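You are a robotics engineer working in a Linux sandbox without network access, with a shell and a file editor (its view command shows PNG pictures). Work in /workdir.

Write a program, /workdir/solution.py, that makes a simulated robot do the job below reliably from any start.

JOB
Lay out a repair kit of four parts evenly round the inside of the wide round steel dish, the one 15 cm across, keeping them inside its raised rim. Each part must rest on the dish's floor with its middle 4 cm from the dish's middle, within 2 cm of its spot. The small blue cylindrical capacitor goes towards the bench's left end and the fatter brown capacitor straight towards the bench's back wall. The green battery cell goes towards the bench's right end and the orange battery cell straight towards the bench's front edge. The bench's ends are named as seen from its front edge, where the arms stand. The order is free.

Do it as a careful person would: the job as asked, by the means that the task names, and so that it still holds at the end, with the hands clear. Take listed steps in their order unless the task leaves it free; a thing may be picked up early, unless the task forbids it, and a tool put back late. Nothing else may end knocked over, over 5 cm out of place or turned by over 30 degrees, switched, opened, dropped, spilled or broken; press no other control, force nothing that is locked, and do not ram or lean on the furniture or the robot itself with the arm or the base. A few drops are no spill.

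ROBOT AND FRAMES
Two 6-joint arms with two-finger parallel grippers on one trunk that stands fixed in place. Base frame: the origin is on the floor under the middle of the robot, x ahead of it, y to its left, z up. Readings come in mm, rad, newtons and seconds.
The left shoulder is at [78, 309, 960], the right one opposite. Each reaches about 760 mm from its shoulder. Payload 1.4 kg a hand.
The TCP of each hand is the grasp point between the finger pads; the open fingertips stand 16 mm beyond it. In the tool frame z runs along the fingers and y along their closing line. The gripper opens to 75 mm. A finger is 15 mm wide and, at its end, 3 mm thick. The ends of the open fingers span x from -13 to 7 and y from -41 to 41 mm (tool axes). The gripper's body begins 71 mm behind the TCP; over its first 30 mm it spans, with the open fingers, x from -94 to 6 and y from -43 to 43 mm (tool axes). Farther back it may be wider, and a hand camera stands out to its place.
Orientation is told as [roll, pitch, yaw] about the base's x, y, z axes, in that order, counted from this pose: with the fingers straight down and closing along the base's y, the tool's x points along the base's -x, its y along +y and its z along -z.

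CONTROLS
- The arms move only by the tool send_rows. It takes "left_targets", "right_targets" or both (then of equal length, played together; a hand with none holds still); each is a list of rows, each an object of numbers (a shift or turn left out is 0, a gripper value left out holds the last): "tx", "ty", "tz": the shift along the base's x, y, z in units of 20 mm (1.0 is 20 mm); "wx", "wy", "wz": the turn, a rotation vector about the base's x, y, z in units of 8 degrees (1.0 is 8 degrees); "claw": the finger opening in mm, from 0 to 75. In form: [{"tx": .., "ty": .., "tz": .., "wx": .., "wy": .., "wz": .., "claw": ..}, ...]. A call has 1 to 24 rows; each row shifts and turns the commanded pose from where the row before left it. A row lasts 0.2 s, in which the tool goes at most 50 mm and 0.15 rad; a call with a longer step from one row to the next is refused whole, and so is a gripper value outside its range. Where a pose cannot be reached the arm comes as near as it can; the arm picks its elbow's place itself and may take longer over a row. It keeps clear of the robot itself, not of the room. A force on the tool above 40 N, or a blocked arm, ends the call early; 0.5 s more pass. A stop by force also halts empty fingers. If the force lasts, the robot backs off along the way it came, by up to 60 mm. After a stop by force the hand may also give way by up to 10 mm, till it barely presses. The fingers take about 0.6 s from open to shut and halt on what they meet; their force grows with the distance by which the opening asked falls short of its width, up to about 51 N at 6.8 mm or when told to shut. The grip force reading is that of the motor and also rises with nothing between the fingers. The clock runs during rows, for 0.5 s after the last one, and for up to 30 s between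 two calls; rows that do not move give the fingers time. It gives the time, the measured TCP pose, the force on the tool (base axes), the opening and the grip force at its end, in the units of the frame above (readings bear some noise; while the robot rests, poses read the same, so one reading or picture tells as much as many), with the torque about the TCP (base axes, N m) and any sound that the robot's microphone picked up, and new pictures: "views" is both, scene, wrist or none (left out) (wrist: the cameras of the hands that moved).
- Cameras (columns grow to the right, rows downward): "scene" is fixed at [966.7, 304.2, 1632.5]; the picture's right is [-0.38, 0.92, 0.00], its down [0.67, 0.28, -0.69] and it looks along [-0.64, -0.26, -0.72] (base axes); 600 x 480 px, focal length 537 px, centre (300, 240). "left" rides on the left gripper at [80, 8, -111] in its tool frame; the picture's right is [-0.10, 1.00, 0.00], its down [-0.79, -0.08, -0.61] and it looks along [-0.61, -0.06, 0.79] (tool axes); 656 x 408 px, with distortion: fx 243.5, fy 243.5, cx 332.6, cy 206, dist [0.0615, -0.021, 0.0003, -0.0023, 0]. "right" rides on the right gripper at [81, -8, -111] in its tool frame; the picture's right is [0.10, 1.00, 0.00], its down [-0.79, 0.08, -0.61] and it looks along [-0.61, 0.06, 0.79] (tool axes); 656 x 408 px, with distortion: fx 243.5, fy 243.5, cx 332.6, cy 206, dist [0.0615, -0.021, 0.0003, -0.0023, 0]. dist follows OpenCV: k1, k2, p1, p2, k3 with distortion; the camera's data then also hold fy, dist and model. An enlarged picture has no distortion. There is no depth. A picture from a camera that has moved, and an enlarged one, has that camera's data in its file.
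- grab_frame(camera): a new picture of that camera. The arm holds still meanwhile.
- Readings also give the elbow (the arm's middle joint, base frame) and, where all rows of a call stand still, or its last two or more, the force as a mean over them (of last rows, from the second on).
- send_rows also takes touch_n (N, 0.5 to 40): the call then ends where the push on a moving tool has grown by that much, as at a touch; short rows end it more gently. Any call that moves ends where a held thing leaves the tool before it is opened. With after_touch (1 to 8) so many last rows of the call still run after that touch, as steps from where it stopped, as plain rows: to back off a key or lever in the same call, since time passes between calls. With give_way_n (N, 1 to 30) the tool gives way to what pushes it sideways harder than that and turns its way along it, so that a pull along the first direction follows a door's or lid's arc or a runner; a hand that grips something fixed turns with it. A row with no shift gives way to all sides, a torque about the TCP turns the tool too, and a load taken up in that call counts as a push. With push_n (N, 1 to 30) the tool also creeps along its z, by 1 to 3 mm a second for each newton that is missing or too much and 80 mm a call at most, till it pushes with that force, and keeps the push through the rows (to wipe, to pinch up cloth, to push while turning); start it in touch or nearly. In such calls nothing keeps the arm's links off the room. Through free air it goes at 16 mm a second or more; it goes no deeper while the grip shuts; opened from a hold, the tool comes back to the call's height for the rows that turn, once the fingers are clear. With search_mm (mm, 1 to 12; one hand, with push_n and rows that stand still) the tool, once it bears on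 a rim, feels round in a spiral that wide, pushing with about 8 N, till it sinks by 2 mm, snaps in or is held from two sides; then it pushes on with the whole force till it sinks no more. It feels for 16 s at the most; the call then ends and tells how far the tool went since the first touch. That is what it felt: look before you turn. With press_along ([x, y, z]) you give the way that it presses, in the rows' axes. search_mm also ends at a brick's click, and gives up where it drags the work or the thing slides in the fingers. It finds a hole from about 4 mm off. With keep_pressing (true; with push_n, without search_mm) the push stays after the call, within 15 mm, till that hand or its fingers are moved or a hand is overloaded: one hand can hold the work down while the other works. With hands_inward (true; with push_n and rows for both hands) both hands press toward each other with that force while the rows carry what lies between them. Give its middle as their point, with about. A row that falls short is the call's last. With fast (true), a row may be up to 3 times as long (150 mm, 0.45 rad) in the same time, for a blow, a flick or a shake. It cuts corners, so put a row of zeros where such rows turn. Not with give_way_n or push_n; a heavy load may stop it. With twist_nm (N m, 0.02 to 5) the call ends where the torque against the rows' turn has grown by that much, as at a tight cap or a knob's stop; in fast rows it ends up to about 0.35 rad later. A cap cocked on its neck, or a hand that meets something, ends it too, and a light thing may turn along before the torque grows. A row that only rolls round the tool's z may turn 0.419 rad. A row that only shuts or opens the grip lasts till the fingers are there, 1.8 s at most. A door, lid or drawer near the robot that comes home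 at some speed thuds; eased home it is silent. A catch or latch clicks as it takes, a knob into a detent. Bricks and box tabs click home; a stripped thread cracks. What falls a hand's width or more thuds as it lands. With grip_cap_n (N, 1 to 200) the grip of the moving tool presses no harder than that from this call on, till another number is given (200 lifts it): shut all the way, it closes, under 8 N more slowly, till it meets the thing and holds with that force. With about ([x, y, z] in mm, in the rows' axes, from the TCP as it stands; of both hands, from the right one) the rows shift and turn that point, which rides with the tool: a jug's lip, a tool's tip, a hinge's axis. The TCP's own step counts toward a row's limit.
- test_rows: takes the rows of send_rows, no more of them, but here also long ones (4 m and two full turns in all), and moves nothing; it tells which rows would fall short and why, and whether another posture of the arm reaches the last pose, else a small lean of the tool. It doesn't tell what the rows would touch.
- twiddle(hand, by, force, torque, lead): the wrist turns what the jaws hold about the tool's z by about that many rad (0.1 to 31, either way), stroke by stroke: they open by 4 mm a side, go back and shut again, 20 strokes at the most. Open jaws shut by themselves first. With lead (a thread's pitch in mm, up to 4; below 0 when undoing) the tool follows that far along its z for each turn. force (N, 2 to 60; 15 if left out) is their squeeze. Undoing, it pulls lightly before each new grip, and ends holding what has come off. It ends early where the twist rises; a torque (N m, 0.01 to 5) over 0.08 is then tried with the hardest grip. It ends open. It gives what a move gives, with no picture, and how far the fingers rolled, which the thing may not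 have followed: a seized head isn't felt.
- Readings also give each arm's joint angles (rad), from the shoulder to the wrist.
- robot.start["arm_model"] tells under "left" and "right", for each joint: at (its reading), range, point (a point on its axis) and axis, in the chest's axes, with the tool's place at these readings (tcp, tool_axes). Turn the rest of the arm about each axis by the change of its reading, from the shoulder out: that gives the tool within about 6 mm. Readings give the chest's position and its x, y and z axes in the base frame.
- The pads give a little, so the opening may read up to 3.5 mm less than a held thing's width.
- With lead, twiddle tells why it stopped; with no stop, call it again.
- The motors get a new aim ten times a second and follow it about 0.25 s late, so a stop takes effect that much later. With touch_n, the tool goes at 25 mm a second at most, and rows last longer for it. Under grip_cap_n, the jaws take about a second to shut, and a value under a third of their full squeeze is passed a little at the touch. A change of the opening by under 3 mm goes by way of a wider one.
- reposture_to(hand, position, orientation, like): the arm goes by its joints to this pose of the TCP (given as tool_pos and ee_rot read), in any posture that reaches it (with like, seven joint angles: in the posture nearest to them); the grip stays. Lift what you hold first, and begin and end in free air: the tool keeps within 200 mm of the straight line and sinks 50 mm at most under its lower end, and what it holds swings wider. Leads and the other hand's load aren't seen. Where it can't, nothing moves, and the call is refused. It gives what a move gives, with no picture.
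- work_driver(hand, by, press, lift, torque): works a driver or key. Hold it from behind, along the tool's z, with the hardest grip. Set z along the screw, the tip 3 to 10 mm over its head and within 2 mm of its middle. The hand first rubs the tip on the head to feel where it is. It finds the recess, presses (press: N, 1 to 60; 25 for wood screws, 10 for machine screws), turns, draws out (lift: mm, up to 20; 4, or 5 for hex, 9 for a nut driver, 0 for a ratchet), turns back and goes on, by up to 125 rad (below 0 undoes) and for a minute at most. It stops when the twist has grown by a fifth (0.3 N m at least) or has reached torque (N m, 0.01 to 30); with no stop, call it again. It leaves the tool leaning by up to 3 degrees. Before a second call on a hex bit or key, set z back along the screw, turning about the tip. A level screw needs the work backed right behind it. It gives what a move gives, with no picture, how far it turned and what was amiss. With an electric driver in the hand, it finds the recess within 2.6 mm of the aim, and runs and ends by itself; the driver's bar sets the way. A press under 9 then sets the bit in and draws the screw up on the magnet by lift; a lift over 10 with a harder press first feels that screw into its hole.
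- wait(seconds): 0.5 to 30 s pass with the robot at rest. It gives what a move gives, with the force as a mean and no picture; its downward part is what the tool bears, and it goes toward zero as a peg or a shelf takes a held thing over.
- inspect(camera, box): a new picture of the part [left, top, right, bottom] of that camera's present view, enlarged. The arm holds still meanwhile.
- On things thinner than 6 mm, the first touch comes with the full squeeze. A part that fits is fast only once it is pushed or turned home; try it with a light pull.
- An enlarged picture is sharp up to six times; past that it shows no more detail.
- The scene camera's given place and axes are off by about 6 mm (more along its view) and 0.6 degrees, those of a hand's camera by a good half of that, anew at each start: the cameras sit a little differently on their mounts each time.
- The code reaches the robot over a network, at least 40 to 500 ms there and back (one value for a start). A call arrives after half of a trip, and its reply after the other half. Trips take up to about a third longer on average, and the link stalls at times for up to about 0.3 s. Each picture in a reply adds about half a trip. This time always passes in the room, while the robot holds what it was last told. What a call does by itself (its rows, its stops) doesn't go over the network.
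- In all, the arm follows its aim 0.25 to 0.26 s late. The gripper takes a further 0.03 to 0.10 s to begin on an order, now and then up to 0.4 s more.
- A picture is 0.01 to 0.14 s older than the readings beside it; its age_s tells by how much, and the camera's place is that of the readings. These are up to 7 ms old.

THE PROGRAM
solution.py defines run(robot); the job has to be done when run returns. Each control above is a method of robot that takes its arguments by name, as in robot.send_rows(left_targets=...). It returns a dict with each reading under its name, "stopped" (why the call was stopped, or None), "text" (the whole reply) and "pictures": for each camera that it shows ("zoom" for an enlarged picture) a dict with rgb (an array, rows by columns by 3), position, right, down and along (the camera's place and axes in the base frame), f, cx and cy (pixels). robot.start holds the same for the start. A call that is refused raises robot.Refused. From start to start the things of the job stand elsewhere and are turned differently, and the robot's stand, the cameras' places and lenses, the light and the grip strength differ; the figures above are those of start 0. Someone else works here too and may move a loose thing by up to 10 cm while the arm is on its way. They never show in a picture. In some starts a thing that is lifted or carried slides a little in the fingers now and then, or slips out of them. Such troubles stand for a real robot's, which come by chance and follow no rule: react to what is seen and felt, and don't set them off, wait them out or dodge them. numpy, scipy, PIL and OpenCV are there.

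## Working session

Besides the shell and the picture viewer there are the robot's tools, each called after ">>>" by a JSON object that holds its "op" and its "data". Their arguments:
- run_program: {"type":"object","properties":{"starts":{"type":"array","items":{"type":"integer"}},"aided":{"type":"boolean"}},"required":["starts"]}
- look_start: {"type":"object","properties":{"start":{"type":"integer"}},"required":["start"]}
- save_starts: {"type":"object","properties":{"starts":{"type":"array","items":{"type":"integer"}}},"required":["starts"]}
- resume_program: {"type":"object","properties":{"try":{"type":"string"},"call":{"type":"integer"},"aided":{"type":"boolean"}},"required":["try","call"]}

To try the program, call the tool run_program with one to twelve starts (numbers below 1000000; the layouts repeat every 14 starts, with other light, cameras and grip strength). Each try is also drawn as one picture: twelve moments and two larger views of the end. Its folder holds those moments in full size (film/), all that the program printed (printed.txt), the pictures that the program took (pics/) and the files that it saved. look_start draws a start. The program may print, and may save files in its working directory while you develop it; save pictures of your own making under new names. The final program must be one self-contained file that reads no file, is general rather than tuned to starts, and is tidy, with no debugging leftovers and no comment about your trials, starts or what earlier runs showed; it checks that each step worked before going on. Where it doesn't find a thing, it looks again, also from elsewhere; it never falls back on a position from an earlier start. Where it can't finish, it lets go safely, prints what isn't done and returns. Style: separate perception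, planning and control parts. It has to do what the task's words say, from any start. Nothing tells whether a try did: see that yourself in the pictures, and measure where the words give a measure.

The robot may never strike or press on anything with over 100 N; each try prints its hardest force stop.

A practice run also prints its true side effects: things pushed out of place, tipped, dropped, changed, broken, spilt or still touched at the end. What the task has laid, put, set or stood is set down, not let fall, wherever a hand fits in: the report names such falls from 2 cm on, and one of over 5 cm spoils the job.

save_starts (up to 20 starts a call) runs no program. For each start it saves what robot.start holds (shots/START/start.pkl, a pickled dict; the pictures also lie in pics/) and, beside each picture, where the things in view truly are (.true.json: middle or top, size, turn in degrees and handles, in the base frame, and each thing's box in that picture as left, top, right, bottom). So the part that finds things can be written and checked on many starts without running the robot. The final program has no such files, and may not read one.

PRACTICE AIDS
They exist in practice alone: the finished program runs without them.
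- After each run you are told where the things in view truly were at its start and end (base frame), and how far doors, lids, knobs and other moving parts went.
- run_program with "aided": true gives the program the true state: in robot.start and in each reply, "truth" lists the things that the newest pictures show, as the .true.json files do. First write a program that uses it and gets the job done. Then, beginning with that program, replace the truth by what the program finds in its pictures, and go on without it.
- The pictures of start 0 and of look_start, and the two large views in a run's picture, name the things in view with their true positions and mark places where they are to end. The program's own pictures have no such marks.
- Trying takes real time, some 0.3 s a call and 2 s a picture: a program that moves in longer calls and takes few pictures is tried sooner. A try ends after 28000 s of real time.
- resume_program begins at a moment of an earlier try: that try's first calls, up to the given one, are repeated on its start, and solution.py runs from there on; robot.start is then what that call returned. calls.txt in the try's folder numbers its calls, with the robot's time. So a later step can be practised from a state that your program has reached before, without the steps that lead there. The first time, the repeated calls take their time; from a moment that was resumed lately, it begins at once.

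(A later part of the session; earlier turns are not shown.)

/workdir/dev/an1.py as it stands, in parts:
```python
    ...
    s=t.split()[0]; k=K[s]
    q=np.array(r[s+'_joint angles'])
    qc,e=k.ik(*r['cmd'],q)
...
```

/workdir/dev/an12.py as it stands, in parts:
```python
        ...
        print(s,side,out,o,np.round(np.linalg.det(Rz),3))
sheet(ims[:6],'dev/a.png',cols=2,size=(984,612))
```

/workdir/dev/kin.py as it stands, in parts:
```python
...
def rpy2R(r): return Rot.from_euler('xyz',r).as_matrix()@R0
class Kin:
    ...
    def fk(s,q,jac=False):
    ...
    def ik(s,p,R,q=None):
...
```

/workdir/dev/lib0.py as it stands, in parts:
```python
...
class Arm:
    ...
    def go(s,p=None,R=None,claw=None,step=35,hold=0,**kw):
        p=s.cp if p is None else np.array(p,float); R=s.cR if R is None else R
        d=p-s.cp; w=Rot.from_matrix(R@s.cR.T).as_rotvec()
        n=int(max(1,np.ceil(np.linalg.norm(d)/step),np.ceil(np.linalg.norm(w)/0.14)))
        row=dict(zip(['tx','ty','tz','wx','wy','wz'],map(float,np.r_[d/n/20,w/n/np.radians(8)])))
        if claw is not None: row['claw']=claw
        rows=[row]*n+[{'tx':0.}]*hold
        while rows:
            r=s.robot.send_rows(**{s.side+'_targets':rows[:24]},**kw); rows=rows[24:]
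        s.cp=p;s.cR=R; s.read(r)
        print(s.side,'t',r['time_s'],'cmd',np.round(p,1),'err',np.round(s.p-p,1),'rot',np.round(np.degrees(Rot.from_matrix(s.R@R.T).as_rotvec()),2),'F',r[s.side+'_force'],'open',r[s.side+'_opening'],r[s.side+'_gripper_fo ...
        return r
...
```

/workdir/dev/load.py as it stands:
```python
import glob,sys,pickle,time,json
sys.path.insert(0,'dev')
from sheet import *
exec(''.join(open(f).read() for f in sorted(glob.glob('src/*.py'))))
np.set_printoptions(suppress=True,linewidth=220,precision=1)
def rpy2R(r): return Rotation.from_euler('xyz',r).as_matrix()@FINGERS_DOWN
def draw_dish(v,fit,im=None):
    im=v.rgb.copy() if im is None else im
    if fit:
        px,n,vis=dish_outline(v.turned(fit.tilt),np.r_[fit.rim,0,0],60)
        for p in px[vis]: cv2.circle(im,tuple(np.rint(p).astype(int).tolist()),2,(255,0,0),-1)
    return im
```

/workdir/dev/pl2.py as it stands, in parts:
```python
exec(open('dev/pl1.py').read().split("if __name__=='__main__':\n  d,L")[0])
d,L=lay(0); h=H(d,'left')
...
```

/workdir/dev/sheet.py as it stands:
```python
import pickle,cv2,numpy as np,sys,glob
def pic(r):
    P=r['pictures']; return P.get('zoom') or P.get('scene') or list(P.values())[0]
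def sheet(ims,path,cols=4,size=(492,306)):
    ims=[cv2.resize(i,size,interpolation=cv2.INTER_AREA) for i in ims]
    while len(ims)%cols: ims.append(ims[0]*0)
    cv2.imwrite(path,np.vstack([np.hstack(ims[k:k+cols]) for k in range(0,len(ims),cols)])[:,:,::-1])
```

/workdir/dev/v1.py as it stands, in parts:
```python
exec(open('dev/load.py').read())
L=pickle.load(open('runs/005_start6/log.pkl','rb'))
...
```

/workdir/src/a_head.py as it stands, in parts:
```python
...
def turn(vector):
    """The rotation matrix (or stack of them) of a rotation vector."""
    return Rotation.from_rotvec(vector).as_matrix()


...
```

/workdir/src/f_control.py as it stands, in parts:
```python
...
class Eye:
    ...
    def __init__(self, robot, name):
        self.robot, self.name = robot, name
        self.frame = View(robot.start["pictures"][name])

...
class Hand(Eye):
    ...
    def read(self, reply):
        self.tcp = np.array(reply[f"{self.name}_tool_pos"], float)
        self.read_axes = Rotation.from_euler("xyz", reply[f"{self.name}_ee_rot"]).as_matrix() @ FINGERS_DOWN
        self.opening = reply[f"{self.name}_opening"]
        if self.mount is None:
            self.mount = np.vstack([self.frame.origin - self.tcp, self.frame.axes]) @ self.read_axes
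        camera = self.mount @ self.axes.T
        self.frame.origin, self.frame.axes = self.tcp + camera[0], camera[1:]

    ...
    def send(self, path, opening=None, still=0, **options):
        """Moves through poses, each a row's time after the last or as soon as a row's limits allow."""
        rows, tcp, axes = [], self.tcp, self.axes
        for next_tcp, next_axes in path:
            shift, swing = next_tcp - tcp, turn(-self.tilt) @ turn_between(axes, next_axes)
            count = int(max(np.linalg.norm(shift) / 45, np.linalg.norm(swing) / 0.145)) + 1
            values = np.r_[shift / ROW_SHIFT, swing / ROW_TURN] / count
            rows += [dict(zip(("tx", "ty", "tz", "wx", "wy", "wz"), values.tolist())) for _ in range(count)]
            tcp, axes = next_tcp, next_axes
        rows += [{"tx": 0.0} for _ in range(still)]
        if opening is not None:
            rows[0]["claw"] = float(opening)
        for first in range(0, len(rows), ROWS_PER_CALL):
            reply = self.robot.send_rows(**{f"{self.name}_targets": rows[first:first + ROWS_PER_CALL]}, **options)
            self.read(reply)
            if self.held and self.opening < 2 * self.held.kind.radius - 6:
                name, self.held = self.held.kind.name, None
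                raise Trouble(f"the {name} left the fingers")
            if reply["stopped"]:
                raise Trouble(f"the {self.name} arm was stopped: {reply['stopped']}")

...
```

View /workdir/runs/006_start0/film.png

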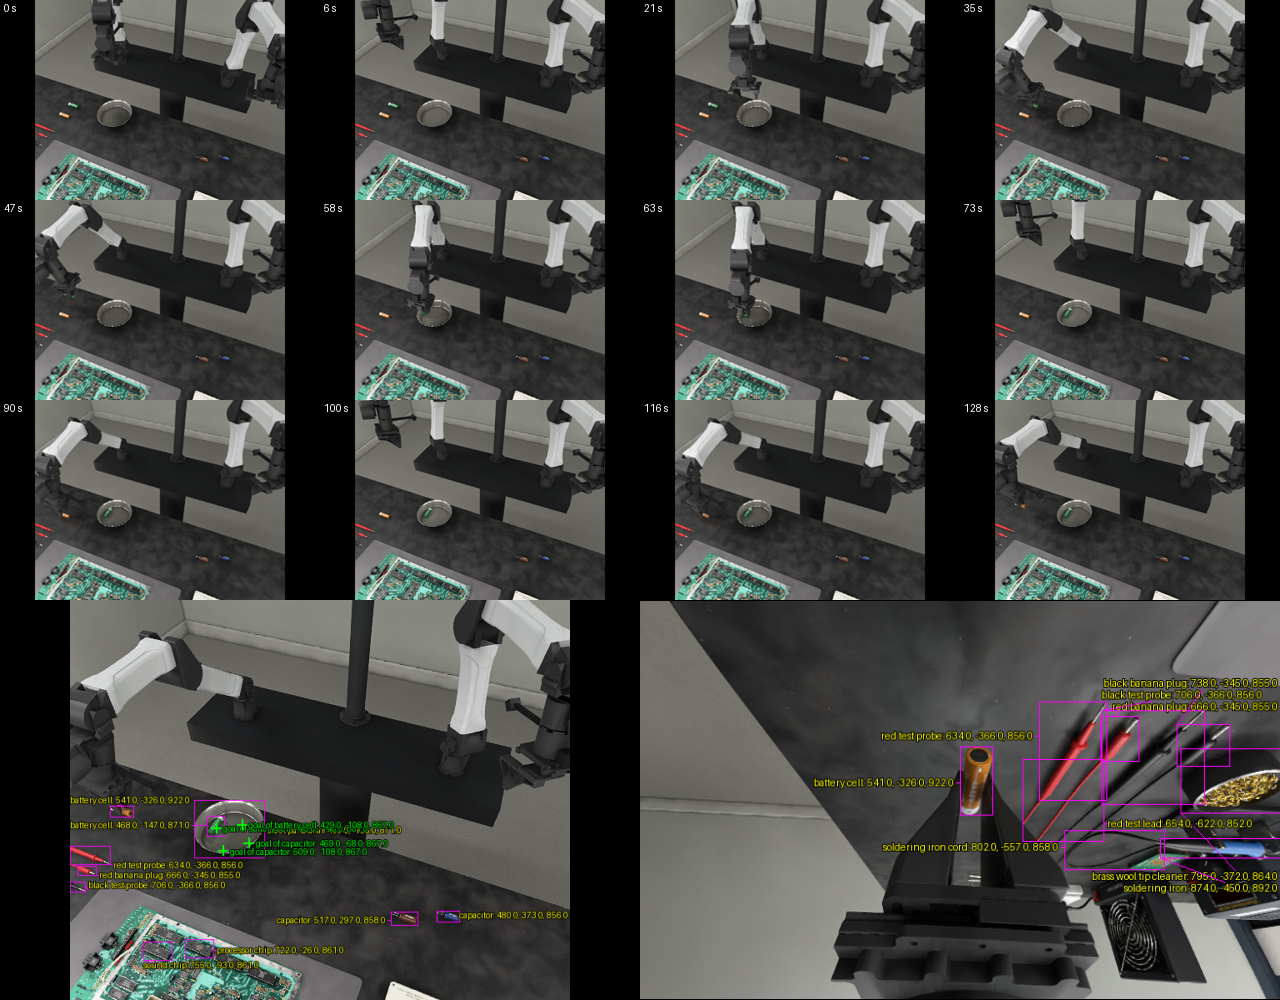

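```bash
cd /workdir; cat > dev/lg.py <<'E'
exec(open('dev/load.py').read())
def unpack(r):
    r=dict(r); r['pictures']={k:{**p,'rgb':cv2.imdecode(p['rgb'],1)} for k,p in r['pictures'].items()}; return r
def log(run):
    s,L=pickle.load(open(glob.glob(f'runs/{run}*/log.pkl')[0],'rb')); return s,L
def rows(run,a,b):
    s,L=log(run); last={}
    for i,(n,kw,r) in enumerate(L,1):
        if n!='send_rows': 
            if a<=i<=b: print(i,n,kw)
            continue
        side='left' if 'left_targets' in kw else 'right'; R=kw[side+'_targets']
        d=np.array([sum(x.get(k,0) for x in R) for k in('tx','ty','tz','wx','wy','wz')])*[20,20,20,8,8,8]
        p=np.array(r[side+'_tool_pos']); 
        if a<=i<=b: print(i,'t',r['time_s'],side[0],len(R),'cmd',d,'moved',p-last.get(side,p),'at',p,'F',r[side+'_force'],'o',r[side+'_opening'],r[side+'_gripper_force'],np.round(r[side+'_joint angles'],3).tolist() if len(sys.argv)>5 else '',r['stopped'] or '')
        last[side]=p
def pics(run,idx,cols=3):
    s,L=log(run); ims=[]
    for i in idx:
        im=pic(unpack(L[i-1][2]))['rgb'].copy(); cv2.putText(im,str(i),(5,25),0,0.8,(255,255,0),2); ims.append(im)
    sheet(ims,'dev/a.png',cols=cols,size=(656,408) if cols<=3 else (492,306))
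if __name__=='__main__':
    if sys.argv[1]=='rows': rows(sys.argv[2],int(sys.argv[3]),int(sys.argv[4]))
    else: pics(sys.argv[2],[int(x) for x in sys.argv[3:]],3 if len(sys.argv)<13 else 4)
E
python dev/lg.py rows 006_start0 15 47; python dev/lg.py rows 006_start0 58 67;python dev/lg.py rows 006_start0 80 93; python dev/lg.py pics 006_start0 29 33 94 11 32 18
```

```text
15 t 32.3 r 6 cmd [  1.6  -9.3 -46.2   0.4   0.6  -1.4] moved [  4.9  -9.8 -42.4] at [ 485.2 -327.9  893.5] F [0.8, -0.9, 0.6] o 29.1 0.3  
16 inspect {'camera': 'right', 'box': [248, 100, 426, 210]}
17 t 33.7 r 1 cmd [-3.8  1.8 -4.1  0.3  0.2 -0.4] moved [-4.7  0.9 -9.1] at [ 480.5 -327.   884.4] F [4.1, 0.0, 1.1] o 29.1 0.0  
18 inspect {'camera': 'right', 'box': [239, 108, 421, 221]}
19 t 35.2 r 1 cmd [ 0.9  1.4 -4.9  0.   0.   0. ] moved [ 2.1  0.5 -2.4] at [ 482.6 -326.5  882. ] F [2.3, -0.5, 1.0] o 29.1 0.0  
20 t 36.1 r 1 cmd [-1.2  0.9 -7.   0.   0.   0. ] moved [-1.3  0.6 -6.8] at [ 481.3 -325.9  875.2] F [0.2, 0.5, 2.0] o 29.1 0.0  
21 t 37.0 r 1 cmd [ 0.   0.3 -5.7  0.   0.   0. ] moved [-0.1  0.3 -4.4] at [ 481.2 -325.6  870.8] F [0.9, -0.4, 1.3] o 29.1 0.0  
22 t 37.9 r 1 cmd [ 0.1 -0.  -3.   0.   0.   0. ] moved [ 0.6 -0.2 -2. ] at [ 481.8 -325.8  868.8] F [-0.7, -0.8, 2.4] o 29.1 0.0  
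23 t 38.8 r 1 cmd [-0.5  0.2 -3.   0.   0.   0. ] moved [ 0.6  0.3 -0.7] at [ 482.4 -325.5  868.1] F [-1.4, 0.0, 4.1] o 29.0 0.1  
24 t 39.7 r 1 cmd [-1.1 -0.1 -3.   0.   0.   0. ] moved [ 0.1  0.  -0.1] at [ 482.5 -325.5  868. ] F [4.5, -1.2, 6.9] o 29.0 0.1  
25 t 40.6 r 1 cmd [0.  0.  5.2 0.  0.  0. ] moved [-0.4 -0.1  0.4] at [ 482.1 -325.6  868.4] F [1.5, -0.8, 2.9] o 28.7 0.1  
26 t 42.6 r 4 cmd [0. 0. 0. 0. 0. 0.] moved [ 1.8 -0.2 -0.3] at [ 483.9 -325.8  868.1] F [-1.0, 0.6, 0.7] o 13.6 24.4  
27 t 43.7 r 2 cmd [-0.3  0.  18.   0.   0.   0. ] moved [-8.5  0.9  6.8] at [ 475.4 -324.9  874.9] F [-3.6, 0.2, -2.0] o 13.6 24.1  
28 t 44.6 r 1 cmd [ 0.3 -0.  11.2  0.   0.   0. ] moved [ 0.  -0.5  8.5] at [ 475.4 -325.4  883.4] F [0.3, 1.0, -1.7] o 13.6 24.4  
29 inspect {'camera': 'right', 'box': [239, 128, 424, 243]}
30 t 46.8 r 5 cmd [ 1.5 -0.  49.9  0.   0.   0. ] moved [ 2.8  0.5 50.9] at [ 478.2 -324.9  934.3] F [-1.9, 0.5, -1.8] o 13.6 24.3  
31 t 51.9 r 22 cmd [-11.5 185.1  -4.   -0.9   0.1 -88.5] moved [-11.7 184.5   3.7] at [ 466.5 -140.4  938. ] F [-5.0, -3.2, -2.0] o 13.6 24.3  
32 grab_frame {'camera': 'right'}
33 inspect {'camera': 'right', 'box': [239, 125, 421, 238]}
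34 t 55.4 r 3 cmd [  1.7  -4.4 -19.7   2.4  -0.4  -0.3] moved [  2.7  -2.  -19.3] at [ 469.2 -142.4  918.7] F [1.3, 1.4, 1.0] o 13.6 24.7  
35 t 56.7 r 3 cmd [ -0.9  -2.  -20.3   0.    0.    0. ] moved [ -0.6  -2.5 -18.2] at [ 468.6 -144.9  900.5] F [0.3, 0.6, 1.2] o 13.6 24.3  
36 t 57.6 r 1 cmd [-0.3  0.5 -7.   0.   0.   0. ] moved [ 0.   0.1 -4.5] at [ 468.6 -144.8  896. ] F [-0.8, 0.2, 1.2] o 13.6 24.2  
37 t 58.5 r 1 cmd [-0.3  0.3 -7.   0.   0.   0. ] moved [-0.1  0.3 -7.7] at [ 468.5 -144.5  888.3] F [-0.6, -0.3, 1.4] o 13.6 24.7  
38 t 59.4 r 1 cmd [-0.2 -0.  -3.   0.   0.   0. ] moved [ 0.4  0.  -2.7] at [ 468.9 -144.5  885.6] F [-0.3, -1.1, 0.9] o 13.6 24.5  
39 t 60.3 r 1 cmd [-0.6 -0.1 -3.   0.   0.   0. ] moved [ 0.1  0.1 -1. ] at [ 469.  -144.4  884.6] F [1.8, 0.4, 3.4] o 13.6 24.7  
40 t 61.1 r 1 cmd [-0.7 -0.2 -3.   0.   0.   0. ] moved [ 0.6 -0.3 -1.1] at [ 469.6 -144.7  883.5] F [2.7, 1.2, 5.5] o 13.6 24.5  
41 t 62.1 r 1 cmd [-1.3  0.1 -3.   0.   0.   0. ] moved [-0.2  0.5 -0.3] at [ 469.4 -144.2  883.2] F [3.5, 1.8, 6.8] o 13.6 24.7  
42 t 63.0 r 1 cmd [-1.1 -0.4 -3.   0.   0.   0. ] moved [-0.1 -0.1 -0.1] at [ 469.3 -144.3  883.1] F [2.7, 1.3, 9.0] o 13.6 24.1  
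43 t 63.8 r 1 cmd [0.  0.  5.6 0.  0.  0. ] moved [-0.1  0.   0.3] at [ 469.2 -144.3  883.4] F [-1.4, -0.8, 3.5] o 13.6 24.2  
44 t 64.9 r 2 cmd [0. 0. 0. 0. 0. 0.] moved [ 0.2 -0.9  0. ] at [ 469.4 -145.2  883.4] F [0.3, 0.4, 3.4] o 16.6 0.0  
45 t 66.2 r 2 cmd [0. 0. 0. 0. 0. 0.] moved [ 0.  -0.2  0. ] at [ 469.4 -145.4  883.4] F [-0.6, 0.6, 3.0] o 22.5 0.1  
46 t 67.9 r 5 cmd [ 0.   0.1 57.   0.   0.   0. ] moved [-6.1 -1.8 38.5] at [ 463.3 -147.2  921.9] F [-0.2, -0.9, -3.7] o 22.5 0.0  
47 t 69.0 r 2 cmd [ 0.   0.4 18.5  0.   0.   0. ] moved [ 0.6 -0.5 18.2] at [ 463.9 -147.7  940.1] F [-0.2, -0.1, -2.0] o 22.5 0.0  
58 t 87.0 r 6 cmd [  5.8  -6.9 -45.   -0.1   0.4  -1. ] moved [  7.1  -4.5 -42. ] at [ 549.5 -321.   900.3] F [1.6, 0.1, 1.8] o 29.6 0.0  
59 inspect {'camera': 'right', 'box': [239, 91, 422, 205]}
60 t 88.5 r 1 cmd [-3.1 -3.2 -3.7 -0.   0.5 -0.6] moved [-5.  -3.  -9.6] at [ 544.5 -324.   890.7] F [-11.8, 1.8, -1.6] o 29.6 0.1  
61 inspect {'camera': 'right', 'box': [242, 96, 433, 215]}
62 t 89.8 r 1 cmd [ 2.2  0.6 -3.8  0.   0.   0. ] moved [1.7 0.  0.1] at [ 546.2 -324.   890.8] F [-7.8, 0.8, -0.6] o 29.6 0.2  
63 t 90.7 r 1 cmd [ 0.6  0.6 -7.   0.   0.   0. ] moved [ 4.1  0.2 -2.2] at [ 550.3 -323.8  888.6] F [0.6, 0.5, 1.1] o 29.6 0.0  
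64 t 91.7 r 1 cmd [-3.4  0.4 -7.   0.   0.   0. ] moved [ -6.6   0.6 -17.6] at [ 543.7 -323.2  871. ] F [7.8, -0.5, 0.4] o 29.6 0.1  
65 t 92.5 r 1 cmd [ 3.8 -0.2 -3.   0.   0.   0. ] moved [ 4.5 -0.1  3.7] at [ 548.2 -323.3  874.7] F [-6.2, -0.4, -1.1] o 29.6 0.1  
66 t 93.4 r 1 cmd [0.  0.  6.7 0.  0.  0. ] moved [ 0.1 -0.1  6.5] at [ 548.3 -323.4  881.2] F [-8.6, 0.2, -1.2] o 29.6 0.1  
67 t 95.1 r 5 cmd [-2.9  0.1 57.   0.   0.   0. ] moved [-2.3 -0.1 55.1] at [ 546.  -323.5  936.3] F [-12.9, -0.1, -3.3] o 29.6 0.1  
80 t 113.8 r 1 cmd [-3.  -5.  -3.8  0.1  0.3 -0.6] moved [-3.1 -5.6 -6.8] at [ 546.4 -324.6  893.8] F [1.3, 0.5, 0.9] o 29.6 0.3  
81 inspect {'camera': 'right', 'box': [239, 92, 429, 210]}
82 t 115.2 r 1 cmd [ 0.8  0.8 -7.   0.   0.   0. ] moved [ 0.4  0.2 -7.3] at [ 546.8 -324.4  886.5] F [4.1, 0.6, 1.2] o 29.6 0.0  
83 t 116.1 r 1 cmd [ 0.7  0.6 -7.   0.   0.   0. ] moved [ 0.9  0.1 -4.9] at [ 547.7 -324.3  881.6] F [2.1, -0.1, 2.0] o 29.6 0.1  
84 t 117.0 r 1 cmd [-0.   0.5 -4.8  0.   0.   0. ] moved [ 0.2  0.7 -4.4] at [ 547.9 -323.6  877.2] F [2.7, -0.3, 1.2] o 29.6 0.0  
85 t 117.9 r 1 cmd [-0.1 -0.2 -3.   0.   0.   0. ] moved [-0.2 -0.4 -3.1] at [ 547.7 -324.   874.1] F [4.3, -0.1, 2.2] o 29.6 0.1  
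86 t 118.8 r 1 cmd [ 0.2  0.2 -3.   0.   0.   0. ] moved [ 1.3  0.3 -1.6] at [ 549.  -323.7  872.5] F [-0.4, -0.1, 1.3] o 29.6 0.1  
87 t 119.7 r 1 cmd [-1.  -0.1 -3.   0.   0.   0. ] moved [-1.1 -0.1 -3.8] at [ 547.9 -323.8  868.7] F [2.4, -0.6, 2.7] o 29.6 0.1  
88 t 120.6 r 1 cmd [ 0.2  0.  -3.   0.   0.   0. ] moved [ 0.1 -0.3 -0.2] at [ 548.  -324.1  868.5] F [4.6, 1.3, 4.5] o 29.6 0.5  
89 t 121.5 r 1 cmd [ 0.1  0.3 -3.   0.   0.   0. ] moved [ 0.1 -0.2 -0.2] at [ 548.1 -324.3  868.3] F [8.3, 0.3, 6.3] o 29.6 0.2  
90 t 122.3 r 1 cmd [0.  0.  5.6 0.  0.  0. ] moved [-0.3  0.4  0.2] at [ 547.8 -323.9  868.5] F [-3.1, -0.1, 1.6] o 29.6 0.1  
91 t 124.5 r 4 cmd [0. 0. 0. 0. 0. 0.] moved [-1.9 -0.4 -0.3] at [ 545.9 -324.3  868.2] F [3.6, -0.2, 2.9] o 13.5 24.6  
92 t 125.5 r 2 cmd [-0.8  0.  18.   0.   0.   0. ] moved [-2.3  0.1  8.9] at [ 543.6 -324.2  877.1] F [-4.0, 0.1, -1.2] o 13.5 24.3  
93 t 126.4 r 1 cmd [-0.3  0.   9.1  0.   0.   0. ] moved [-0.2  0.3  7.5] at [ 543.4 -323.9  884.6] F [-4.2, -0.8, -2.1] o 13.5 24.7  
```

View /workdir/dev/a.png

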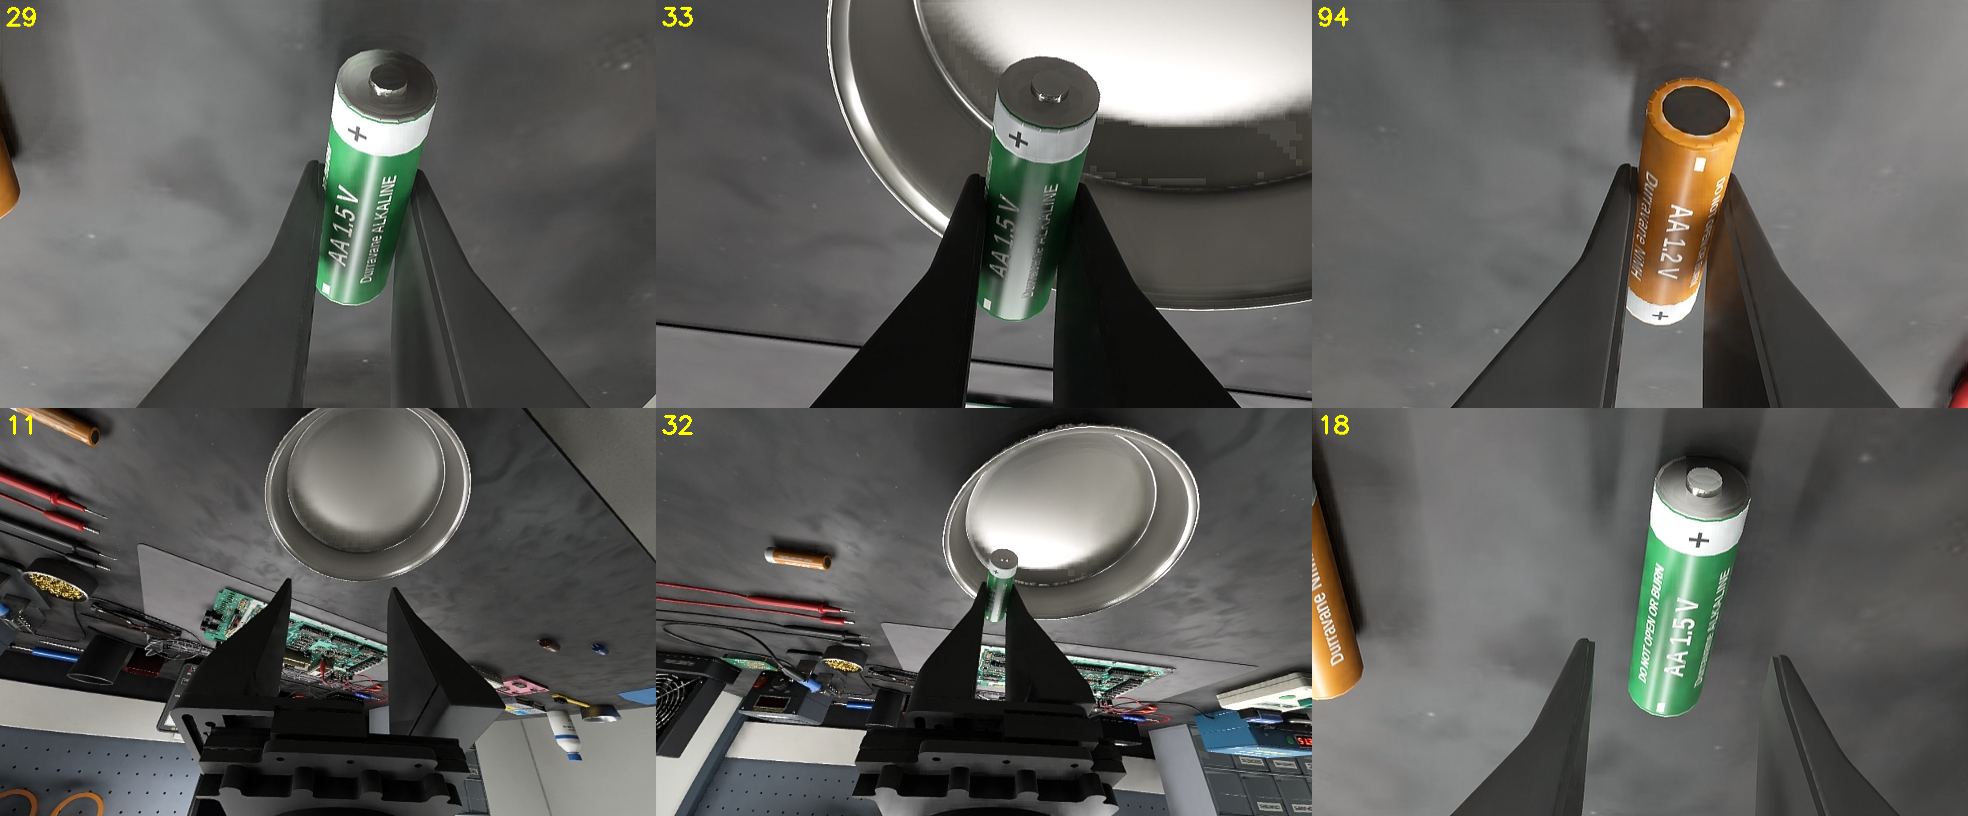

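```bash
cd /workdir; cat > dev/fr.py <<'E'
exec(open('dev/lg.py').read().split("if __name__=='__main__':\n    if sys")[0])
from kin import Kin
s,L=log(sys.argv[1]); side=sys.argv[2]
k=Kin(s,side); cp=np.array(s[side+'_tool_pos']); cR=rpy2R(s[side+'_ee_rot']); q0=np.array(s[side+'_joint angles'])
np.set_printoptions(formatter={'float':lambda x:'%6.1f'%x})
for i,(n,kw,r) in enumerate(L,1):
    if n!='send_rows' or side+'_targets' not in kw: continue
    for x in kw[side+'_targets']:
        cp=cp+20*np.array([x.get(a,0) for a in('tx','ty','tz')]); cR=turn(np.radians(8)*np.array([x.get(a,0) for a in('wx','wy','wz')]))@cR
    q=np.array(r[side+'_joint angles']); p=np.array(r[side+'_tool_pos']); R=rpy2R(r[side+'_ee_rot'])
    pp,RR,J=k.fk(q,True)
    qc,e=k.ik(cp+pp-p,cR@R.T@RR,q)
    print('%3d'%i,'dq',np.clip(1000*(q-q0)[k.J],-99,99),'lag',1000*(qc-q)[k.J],'cart',cp-p); q0=q
E
python dev/fr.py 006_start0 right
```

```text
  2 dq [ -99.0  -99.0   99.0  -99.0   10.0  -99.0] lag [   0.7    2.1   -7.1   -5.6   -3.2   -1.2] cart [   2.6   -1.4    1.3]
  9 dq [  99.0   99.0  -99.0  -99.0  -12.0   -7.0] lag [   5.2    9.5   -6.0    1.9    4.0   -1.2] cart [   0.3    1.9   -2.3]
 12 dq [ -99.0   99.0  -42.0   99.0  -99.0  -99.0] lag [  -3.5   18.0  -19.5   11.8   -1.0   -9.8] cart [   1.8   -1.4   -2.2]
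 15 dq [ -22.0   47.0   95.0  -99.0   -1.0   -9.0] lag [  -5.1    8.1   11.7   -9.0   -6.1   -1.3] cart [  -1.5   -1.0   -6.1]
 17 dq [   0.0    0.0   36.0  -27.0   -6.0    3.0] lag [  -3.4   -2.9    9.7   -8.4   -7.4    4.4] cart [  -0.6   -0.1   -1.1]
 19 dq [   2.0    0.0   11.0  -17.0    0.0    0.0] lag [  -1.4    0.1   14.8  -10.9   -7.0    7.0] cart [  -1.8    0.8   -3.6]
 20 dq [   1.0    2.0   26.0  -26.0    0.0    2.0] lag [  -0.7    1.0   14.2  -11.1   -7.0    6.7] cart [  -1.7    1.1   -3.8]
 21 dq [   0.0    0.0   17.0  -23.0    0.0    0.0] lag [  -0.6    6.2   10.7   -9.8   -6.8    8.5] cart [  -1.6    1.0   -5.0]
 22 dq [   0.0    1.0    6.0   -9.0    0.0    0.0] lag [  -0.2    8.2   11.6   -9.6   -6.5    7.8] cart [  -2.1    1.2   -6.0]
 23 dq [   0.0    0.0    1.0   -5.0    0.0    2.0] lag [  -0.7    8.0   21.2  -16.7   -6.3    6.5] cart [  -3.2    1.1   -8.3]
 24 dq [   0.0   -1.0    4.0   -3.0    0.0    0.0] lag [  -1.3    8.1   32.9  -26.0   -6.1    5.1] cart [  -4.5    1.0  -11.2]
 25 dq [   0.0    0.0    0.0    1.0    0.0    0.0] lag [  -0.9    5.0   18.6   -8.8   -6.1    5.5] cart [  -4.1    1.1   -6.4]
 26 dq [   0.0   -4.0    5.0  -13.0   -1.0    2.0] lag [  -0.6    6.7   14.4    3.4   -5.3    4.2] cart [  -5.9    1.3   -6.1]
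 27 dq [  -1.0   -1.0  -24.0   64.0    0.0    0.0] lag [  -0.3   -9.1   -5.8    0.2   -4.4    3.7] cart [   2.4    0.4    5.1]
 28 dq [   0.0   -2.0  -32.0   40.0    0.0    0.0] lag [   0.8  -16.4   -5.1    0.0   -4.9    4.2] cart [   2.6    0.9    7.8]
 30 dq [   1.0   -4.0  -99.0   99.0    0.0    0.0] lag [  -0.8  -15.0   -2.9   -1.2   -4.6    2.9] cart [   1.3    0.3    6.7]
 31 dq [  99.0  -99.0   99.0  -99.0   99.0   99.0] lag [   3.1   15.0  -19.6   13.1    8.8    9.5] cart [   1.5    0.9   -1.0]
 34 dq [ -17.0    6.0   73.0  -89.0  -24.0    4.0] lag [  -5.5   -1.8    8.6   -9.4   -5.1    0.8] cart [   0.5   -1.5   -1.4]
 35 dq [  -3.0    0.0   72.0  -80.0   -2.0    0.0] lag [  -4.6    5.5    5.3   -7.6   -7.2   -3.1] cart [   0.2   -0.9   -3.5]
 36 dq [   0.0    1.0   17.0  -23.0    0.0    0.0] lag [  -3.3   10.4    7.4  -11.0   -6.3   -2.3] cart [  -0.1   -0.6   -6.0]
 37 dq [   0.0    6.0   23.0  -28.0    2.0    0.0] lag [  -3.2    9.6    5.9   -8.7   -6.3   -2.1] cart [  -0.3   -0.6   -5.3]
 38 dq [   0.0    3.0    7.0  -12.0   -2.0    0.0] lag [  -2.3   10.1    5.8   -6.5   -4.8   -1.0] cart [  -0.9   -0.6   -5.6]
 39 dq [   0.0    0.0    3.0   -5.0    2.0    0.0] lag [  -2.8   10.9   12.5  -12.4   -6.6   -1.2] cart [  -1.5   -0.8   -7.6]
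 40 dq [   0.0    0.0    7.0  -11.0   -2.0    0.0] lag [  -1.3   11.7   18.5  -15.6   -6.0   -1.1] cart [  -2.8   -0.7   -9.5]
 41 dq [   0.0   -2.0    4.0   -3.0    2.0    0.0] lag [  -1.5   12.0   28.7  -24.0   -6.1    0.9] cart [  -3.9   -1.1  -12.2]
 42 dq [   0.0   -8.0   17.0  -19.0    0.0    0.0] lag [  -0.8   22.0   23.7  -17.9   -4.5    1.2] cart [  -4.9   -1.4  -15.1]
 43 dq [   1.0   -2.0   -1.0    1.0   -2.0    0.0] lag [  -0.9   15.1   11.6    1.2   -4.6    1.2] cart [  -4.8   -1.4   -9.8]
 44 dq [  -3.0    0.0    1.0   -1.0    0.0   -2.0] lag [   1.3   15.7   10.7    1.7   -3.7    3.3] cart [  -5.0   -0.5   -9.8]
 45 dq [   0.0    0.0    0.0    0.0    0.0    0.0] lag [   1.7   15.9   10.4    1.7   -3.9    2.7] cart [  -5.0   -0.3   -9.8]
 46 dq [   0.0  -16.0  -99.0   99.0    0.0   -2.0] lag [   0.2  -15.2   -9.2    6.4   -5.4    2.2] cart [   1.1    1.6    8.7]
 47 dq [   0.0   -7.0  -61.0   68.0   -2.0    0.0] lag [   3.5  -13.8  -12.5    9.3   -2.5    5.3] cart [   0.5    2.5    9.0]
 48 dq [ -99.0  -99.0   99.0   99.0  -99.0  -99.0] lag [  -4.2    6.3  -13.8    6.8   -1.0   -3.7] cart [   0.5   -1.7    2.2]
 55 dq [  99.0   99.0  -99.0   99.0   99.0   99.0] lag [   3.4    9.4   -5.7    4.3    4.3    9.3] cart [   0.4    0.9   -2.8]
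 58 dq [  -9.0   10.0   99.0  -99.0    2.0    7.0] lag [  -1.4   16.0   -6.3    7.4    5.0    8.8] cart [  -0.9   -1.5   -5.9]
 60 dq [  -5.0    2.0   35.0  -12.0    1.0    5.0] lag [  -1.9   11.4  -20.4   13.8    4.5    6.4] cart [   1.0   -1.7   -0.0]
 62 dq [   0.0    4.0   -5.0   -2.0    0.0    0.0] lag [  -1.0   18.0  -17.1    6.7    3.5    6.3] cart [   1.5   -1.1   -3.9]
 63 dq [   0.0    3.0    2.0  -21.0    0.0    0.0] lag [  -0.4   18.4   -0.0    4.3    3.5    8.4] cart [  -2.0   -0.7   -8.7]
 64 dq [   2.0    0.0   68.0  -42.0    0.0    2.0] lag [  -0.2    2.1  -11.0    7.1    4.5    6.1] cart [   1.2   -0.9    1.9]
 65 dq [   0.0    2.0  -18.0    0.0    0.0    0.0] lag [  -0.5   19.3  -16.2    9.6    4.5    7.3] cart [   0.4   -1.0   -4.8]
 66 dq [   0.0    0.0  -24.0   25.0    0.0    2.0] lag [  -0.7   20.9  -20.0   13.2    3.3    5.7] cart [   0.3   -0.9   -4.6]
 67 dq [  -2.0   24.0  -99.0   99.0    0.0    0.0] lag [  -0.0   15.8  -18.6   14.9    4.4    5.7] cart [  -0.2   -0.7   -2.7]
 68 dq [ -99.0  -99.0   99.0  -99.0  -99.0  -99.0] lag [  -1.7   -4.2    1.6   12.4   -4.3   -5.5] cart [  -2.6    2.4    0.5]
 75 dq [  99.0   99.0  -99.0   99.0   99.0   99.0] lag [   6.2   22.6  -29.2   20.2    6.5   12.4] cart [   1.2    1.9   -2.8]
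 78 dq [  -7.0   61.0   50.0  -98.0   17.0   12.0] lag [  -3.5   17.8   -9.4    8.5    4.6    7.1] cart [  -0.7   -2.5   -5.9]
 80 dq [ -11.0    2.0   25.0   -8.0    2.0    5.0] lag [  -3.2    6.1    0.2    1.1    2.1    3.4] cart [  -0.7   -1.9   -2.9]
 82 dq [   2.0    0.0   27.0  -30.0    0.0    0.0] lag [  -1.9    8.7   -5.5    4.5    2.2    4.8] cart [  -0.3   -1.3   -2.6]
 83 dq [   0.0    2.0   18.0  -23.0    0.0    2.0] lag [  -0.8   12.1   -3.6    2.4    2.2    5.8] cart [  -0.4   -0.8   -4.7]
 84 dq [   2.0    0.0   16.0  -17.0    0.0    2.0] lag [  -1.2   13.4   -4.2    3.0    2.1    3.9] cart [  -0.7   -0.9   -5.2]
 85 dq [  -2.0    0.0   10.0  -11.0    0.0    0.0] lag [  -0.7   12.6   -3.0    1.9    2.1    4.1] cart [  -0.6   -0.7   -5.1]
 86 dq [   0.0    2.0    5.0   -8.0    0.0    0.0] lag [  -1.0   12.4    2.5    0.6    2.1    5.1] cart [  -1.7   -0.8   -6.5]
 87 dq [   2.0    0.0   14.0  -12.0    0.0    0.0] lag [  -0.9    6.4   10.5   -6.5    2.1    3.6] cart [  -1.6   -0.8   -5.7]
 88 dq [  -2.0    1.0    0.0    0.0    0.0    0.0] lag [  -0.3    8.4   18.1  -15.7    2.1    4.3] cart [  -1.5   -0.5   -8.5]
 89 dq [   0.0    0.0    2.0   -2.0    0.0    0.0] lag [   0.8   12.4   21.7  -20.9    2.2    6.0] cart [  -1.4    0.1  -11.3]
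 90 dq [   2.0   -1.0    2.0    0.0    0.0    0.0] lag [  -0.0   11.7    1.6   -0.6    2.1    5.1] cart [  -1.1   -0.3   -5.9]
 91 dq [  -2.0   -2.0    3.0    5.0    0.0    1.0] lag [   0.9   12.8   -1.0   -6.0    2.2    4.0] cart [   0.8    0.1   -5.6]
 92 dq [   0.0   -2.0  -31.0   44.0    0.0    0.0] lag [   0.9    5.4  -23.3   13.5    2.2    2.9] cart [   2.3   -0.0    3.5]
 93 dq [   0.0   -2.0  -30.0   29.0    0.0   -1.0] lag [   0.3    5.6  -30.0   20.0    2.2    3.3] cart [   2.2   -0.3    5.1]
 95 dq [   0.0    7.0  -99.0   99.0    0.0    1.0] lag [  -0.2   23.5  -33.3   21.3    2.0    2.8] cart [   0.9   -0.5   -2.5]
```

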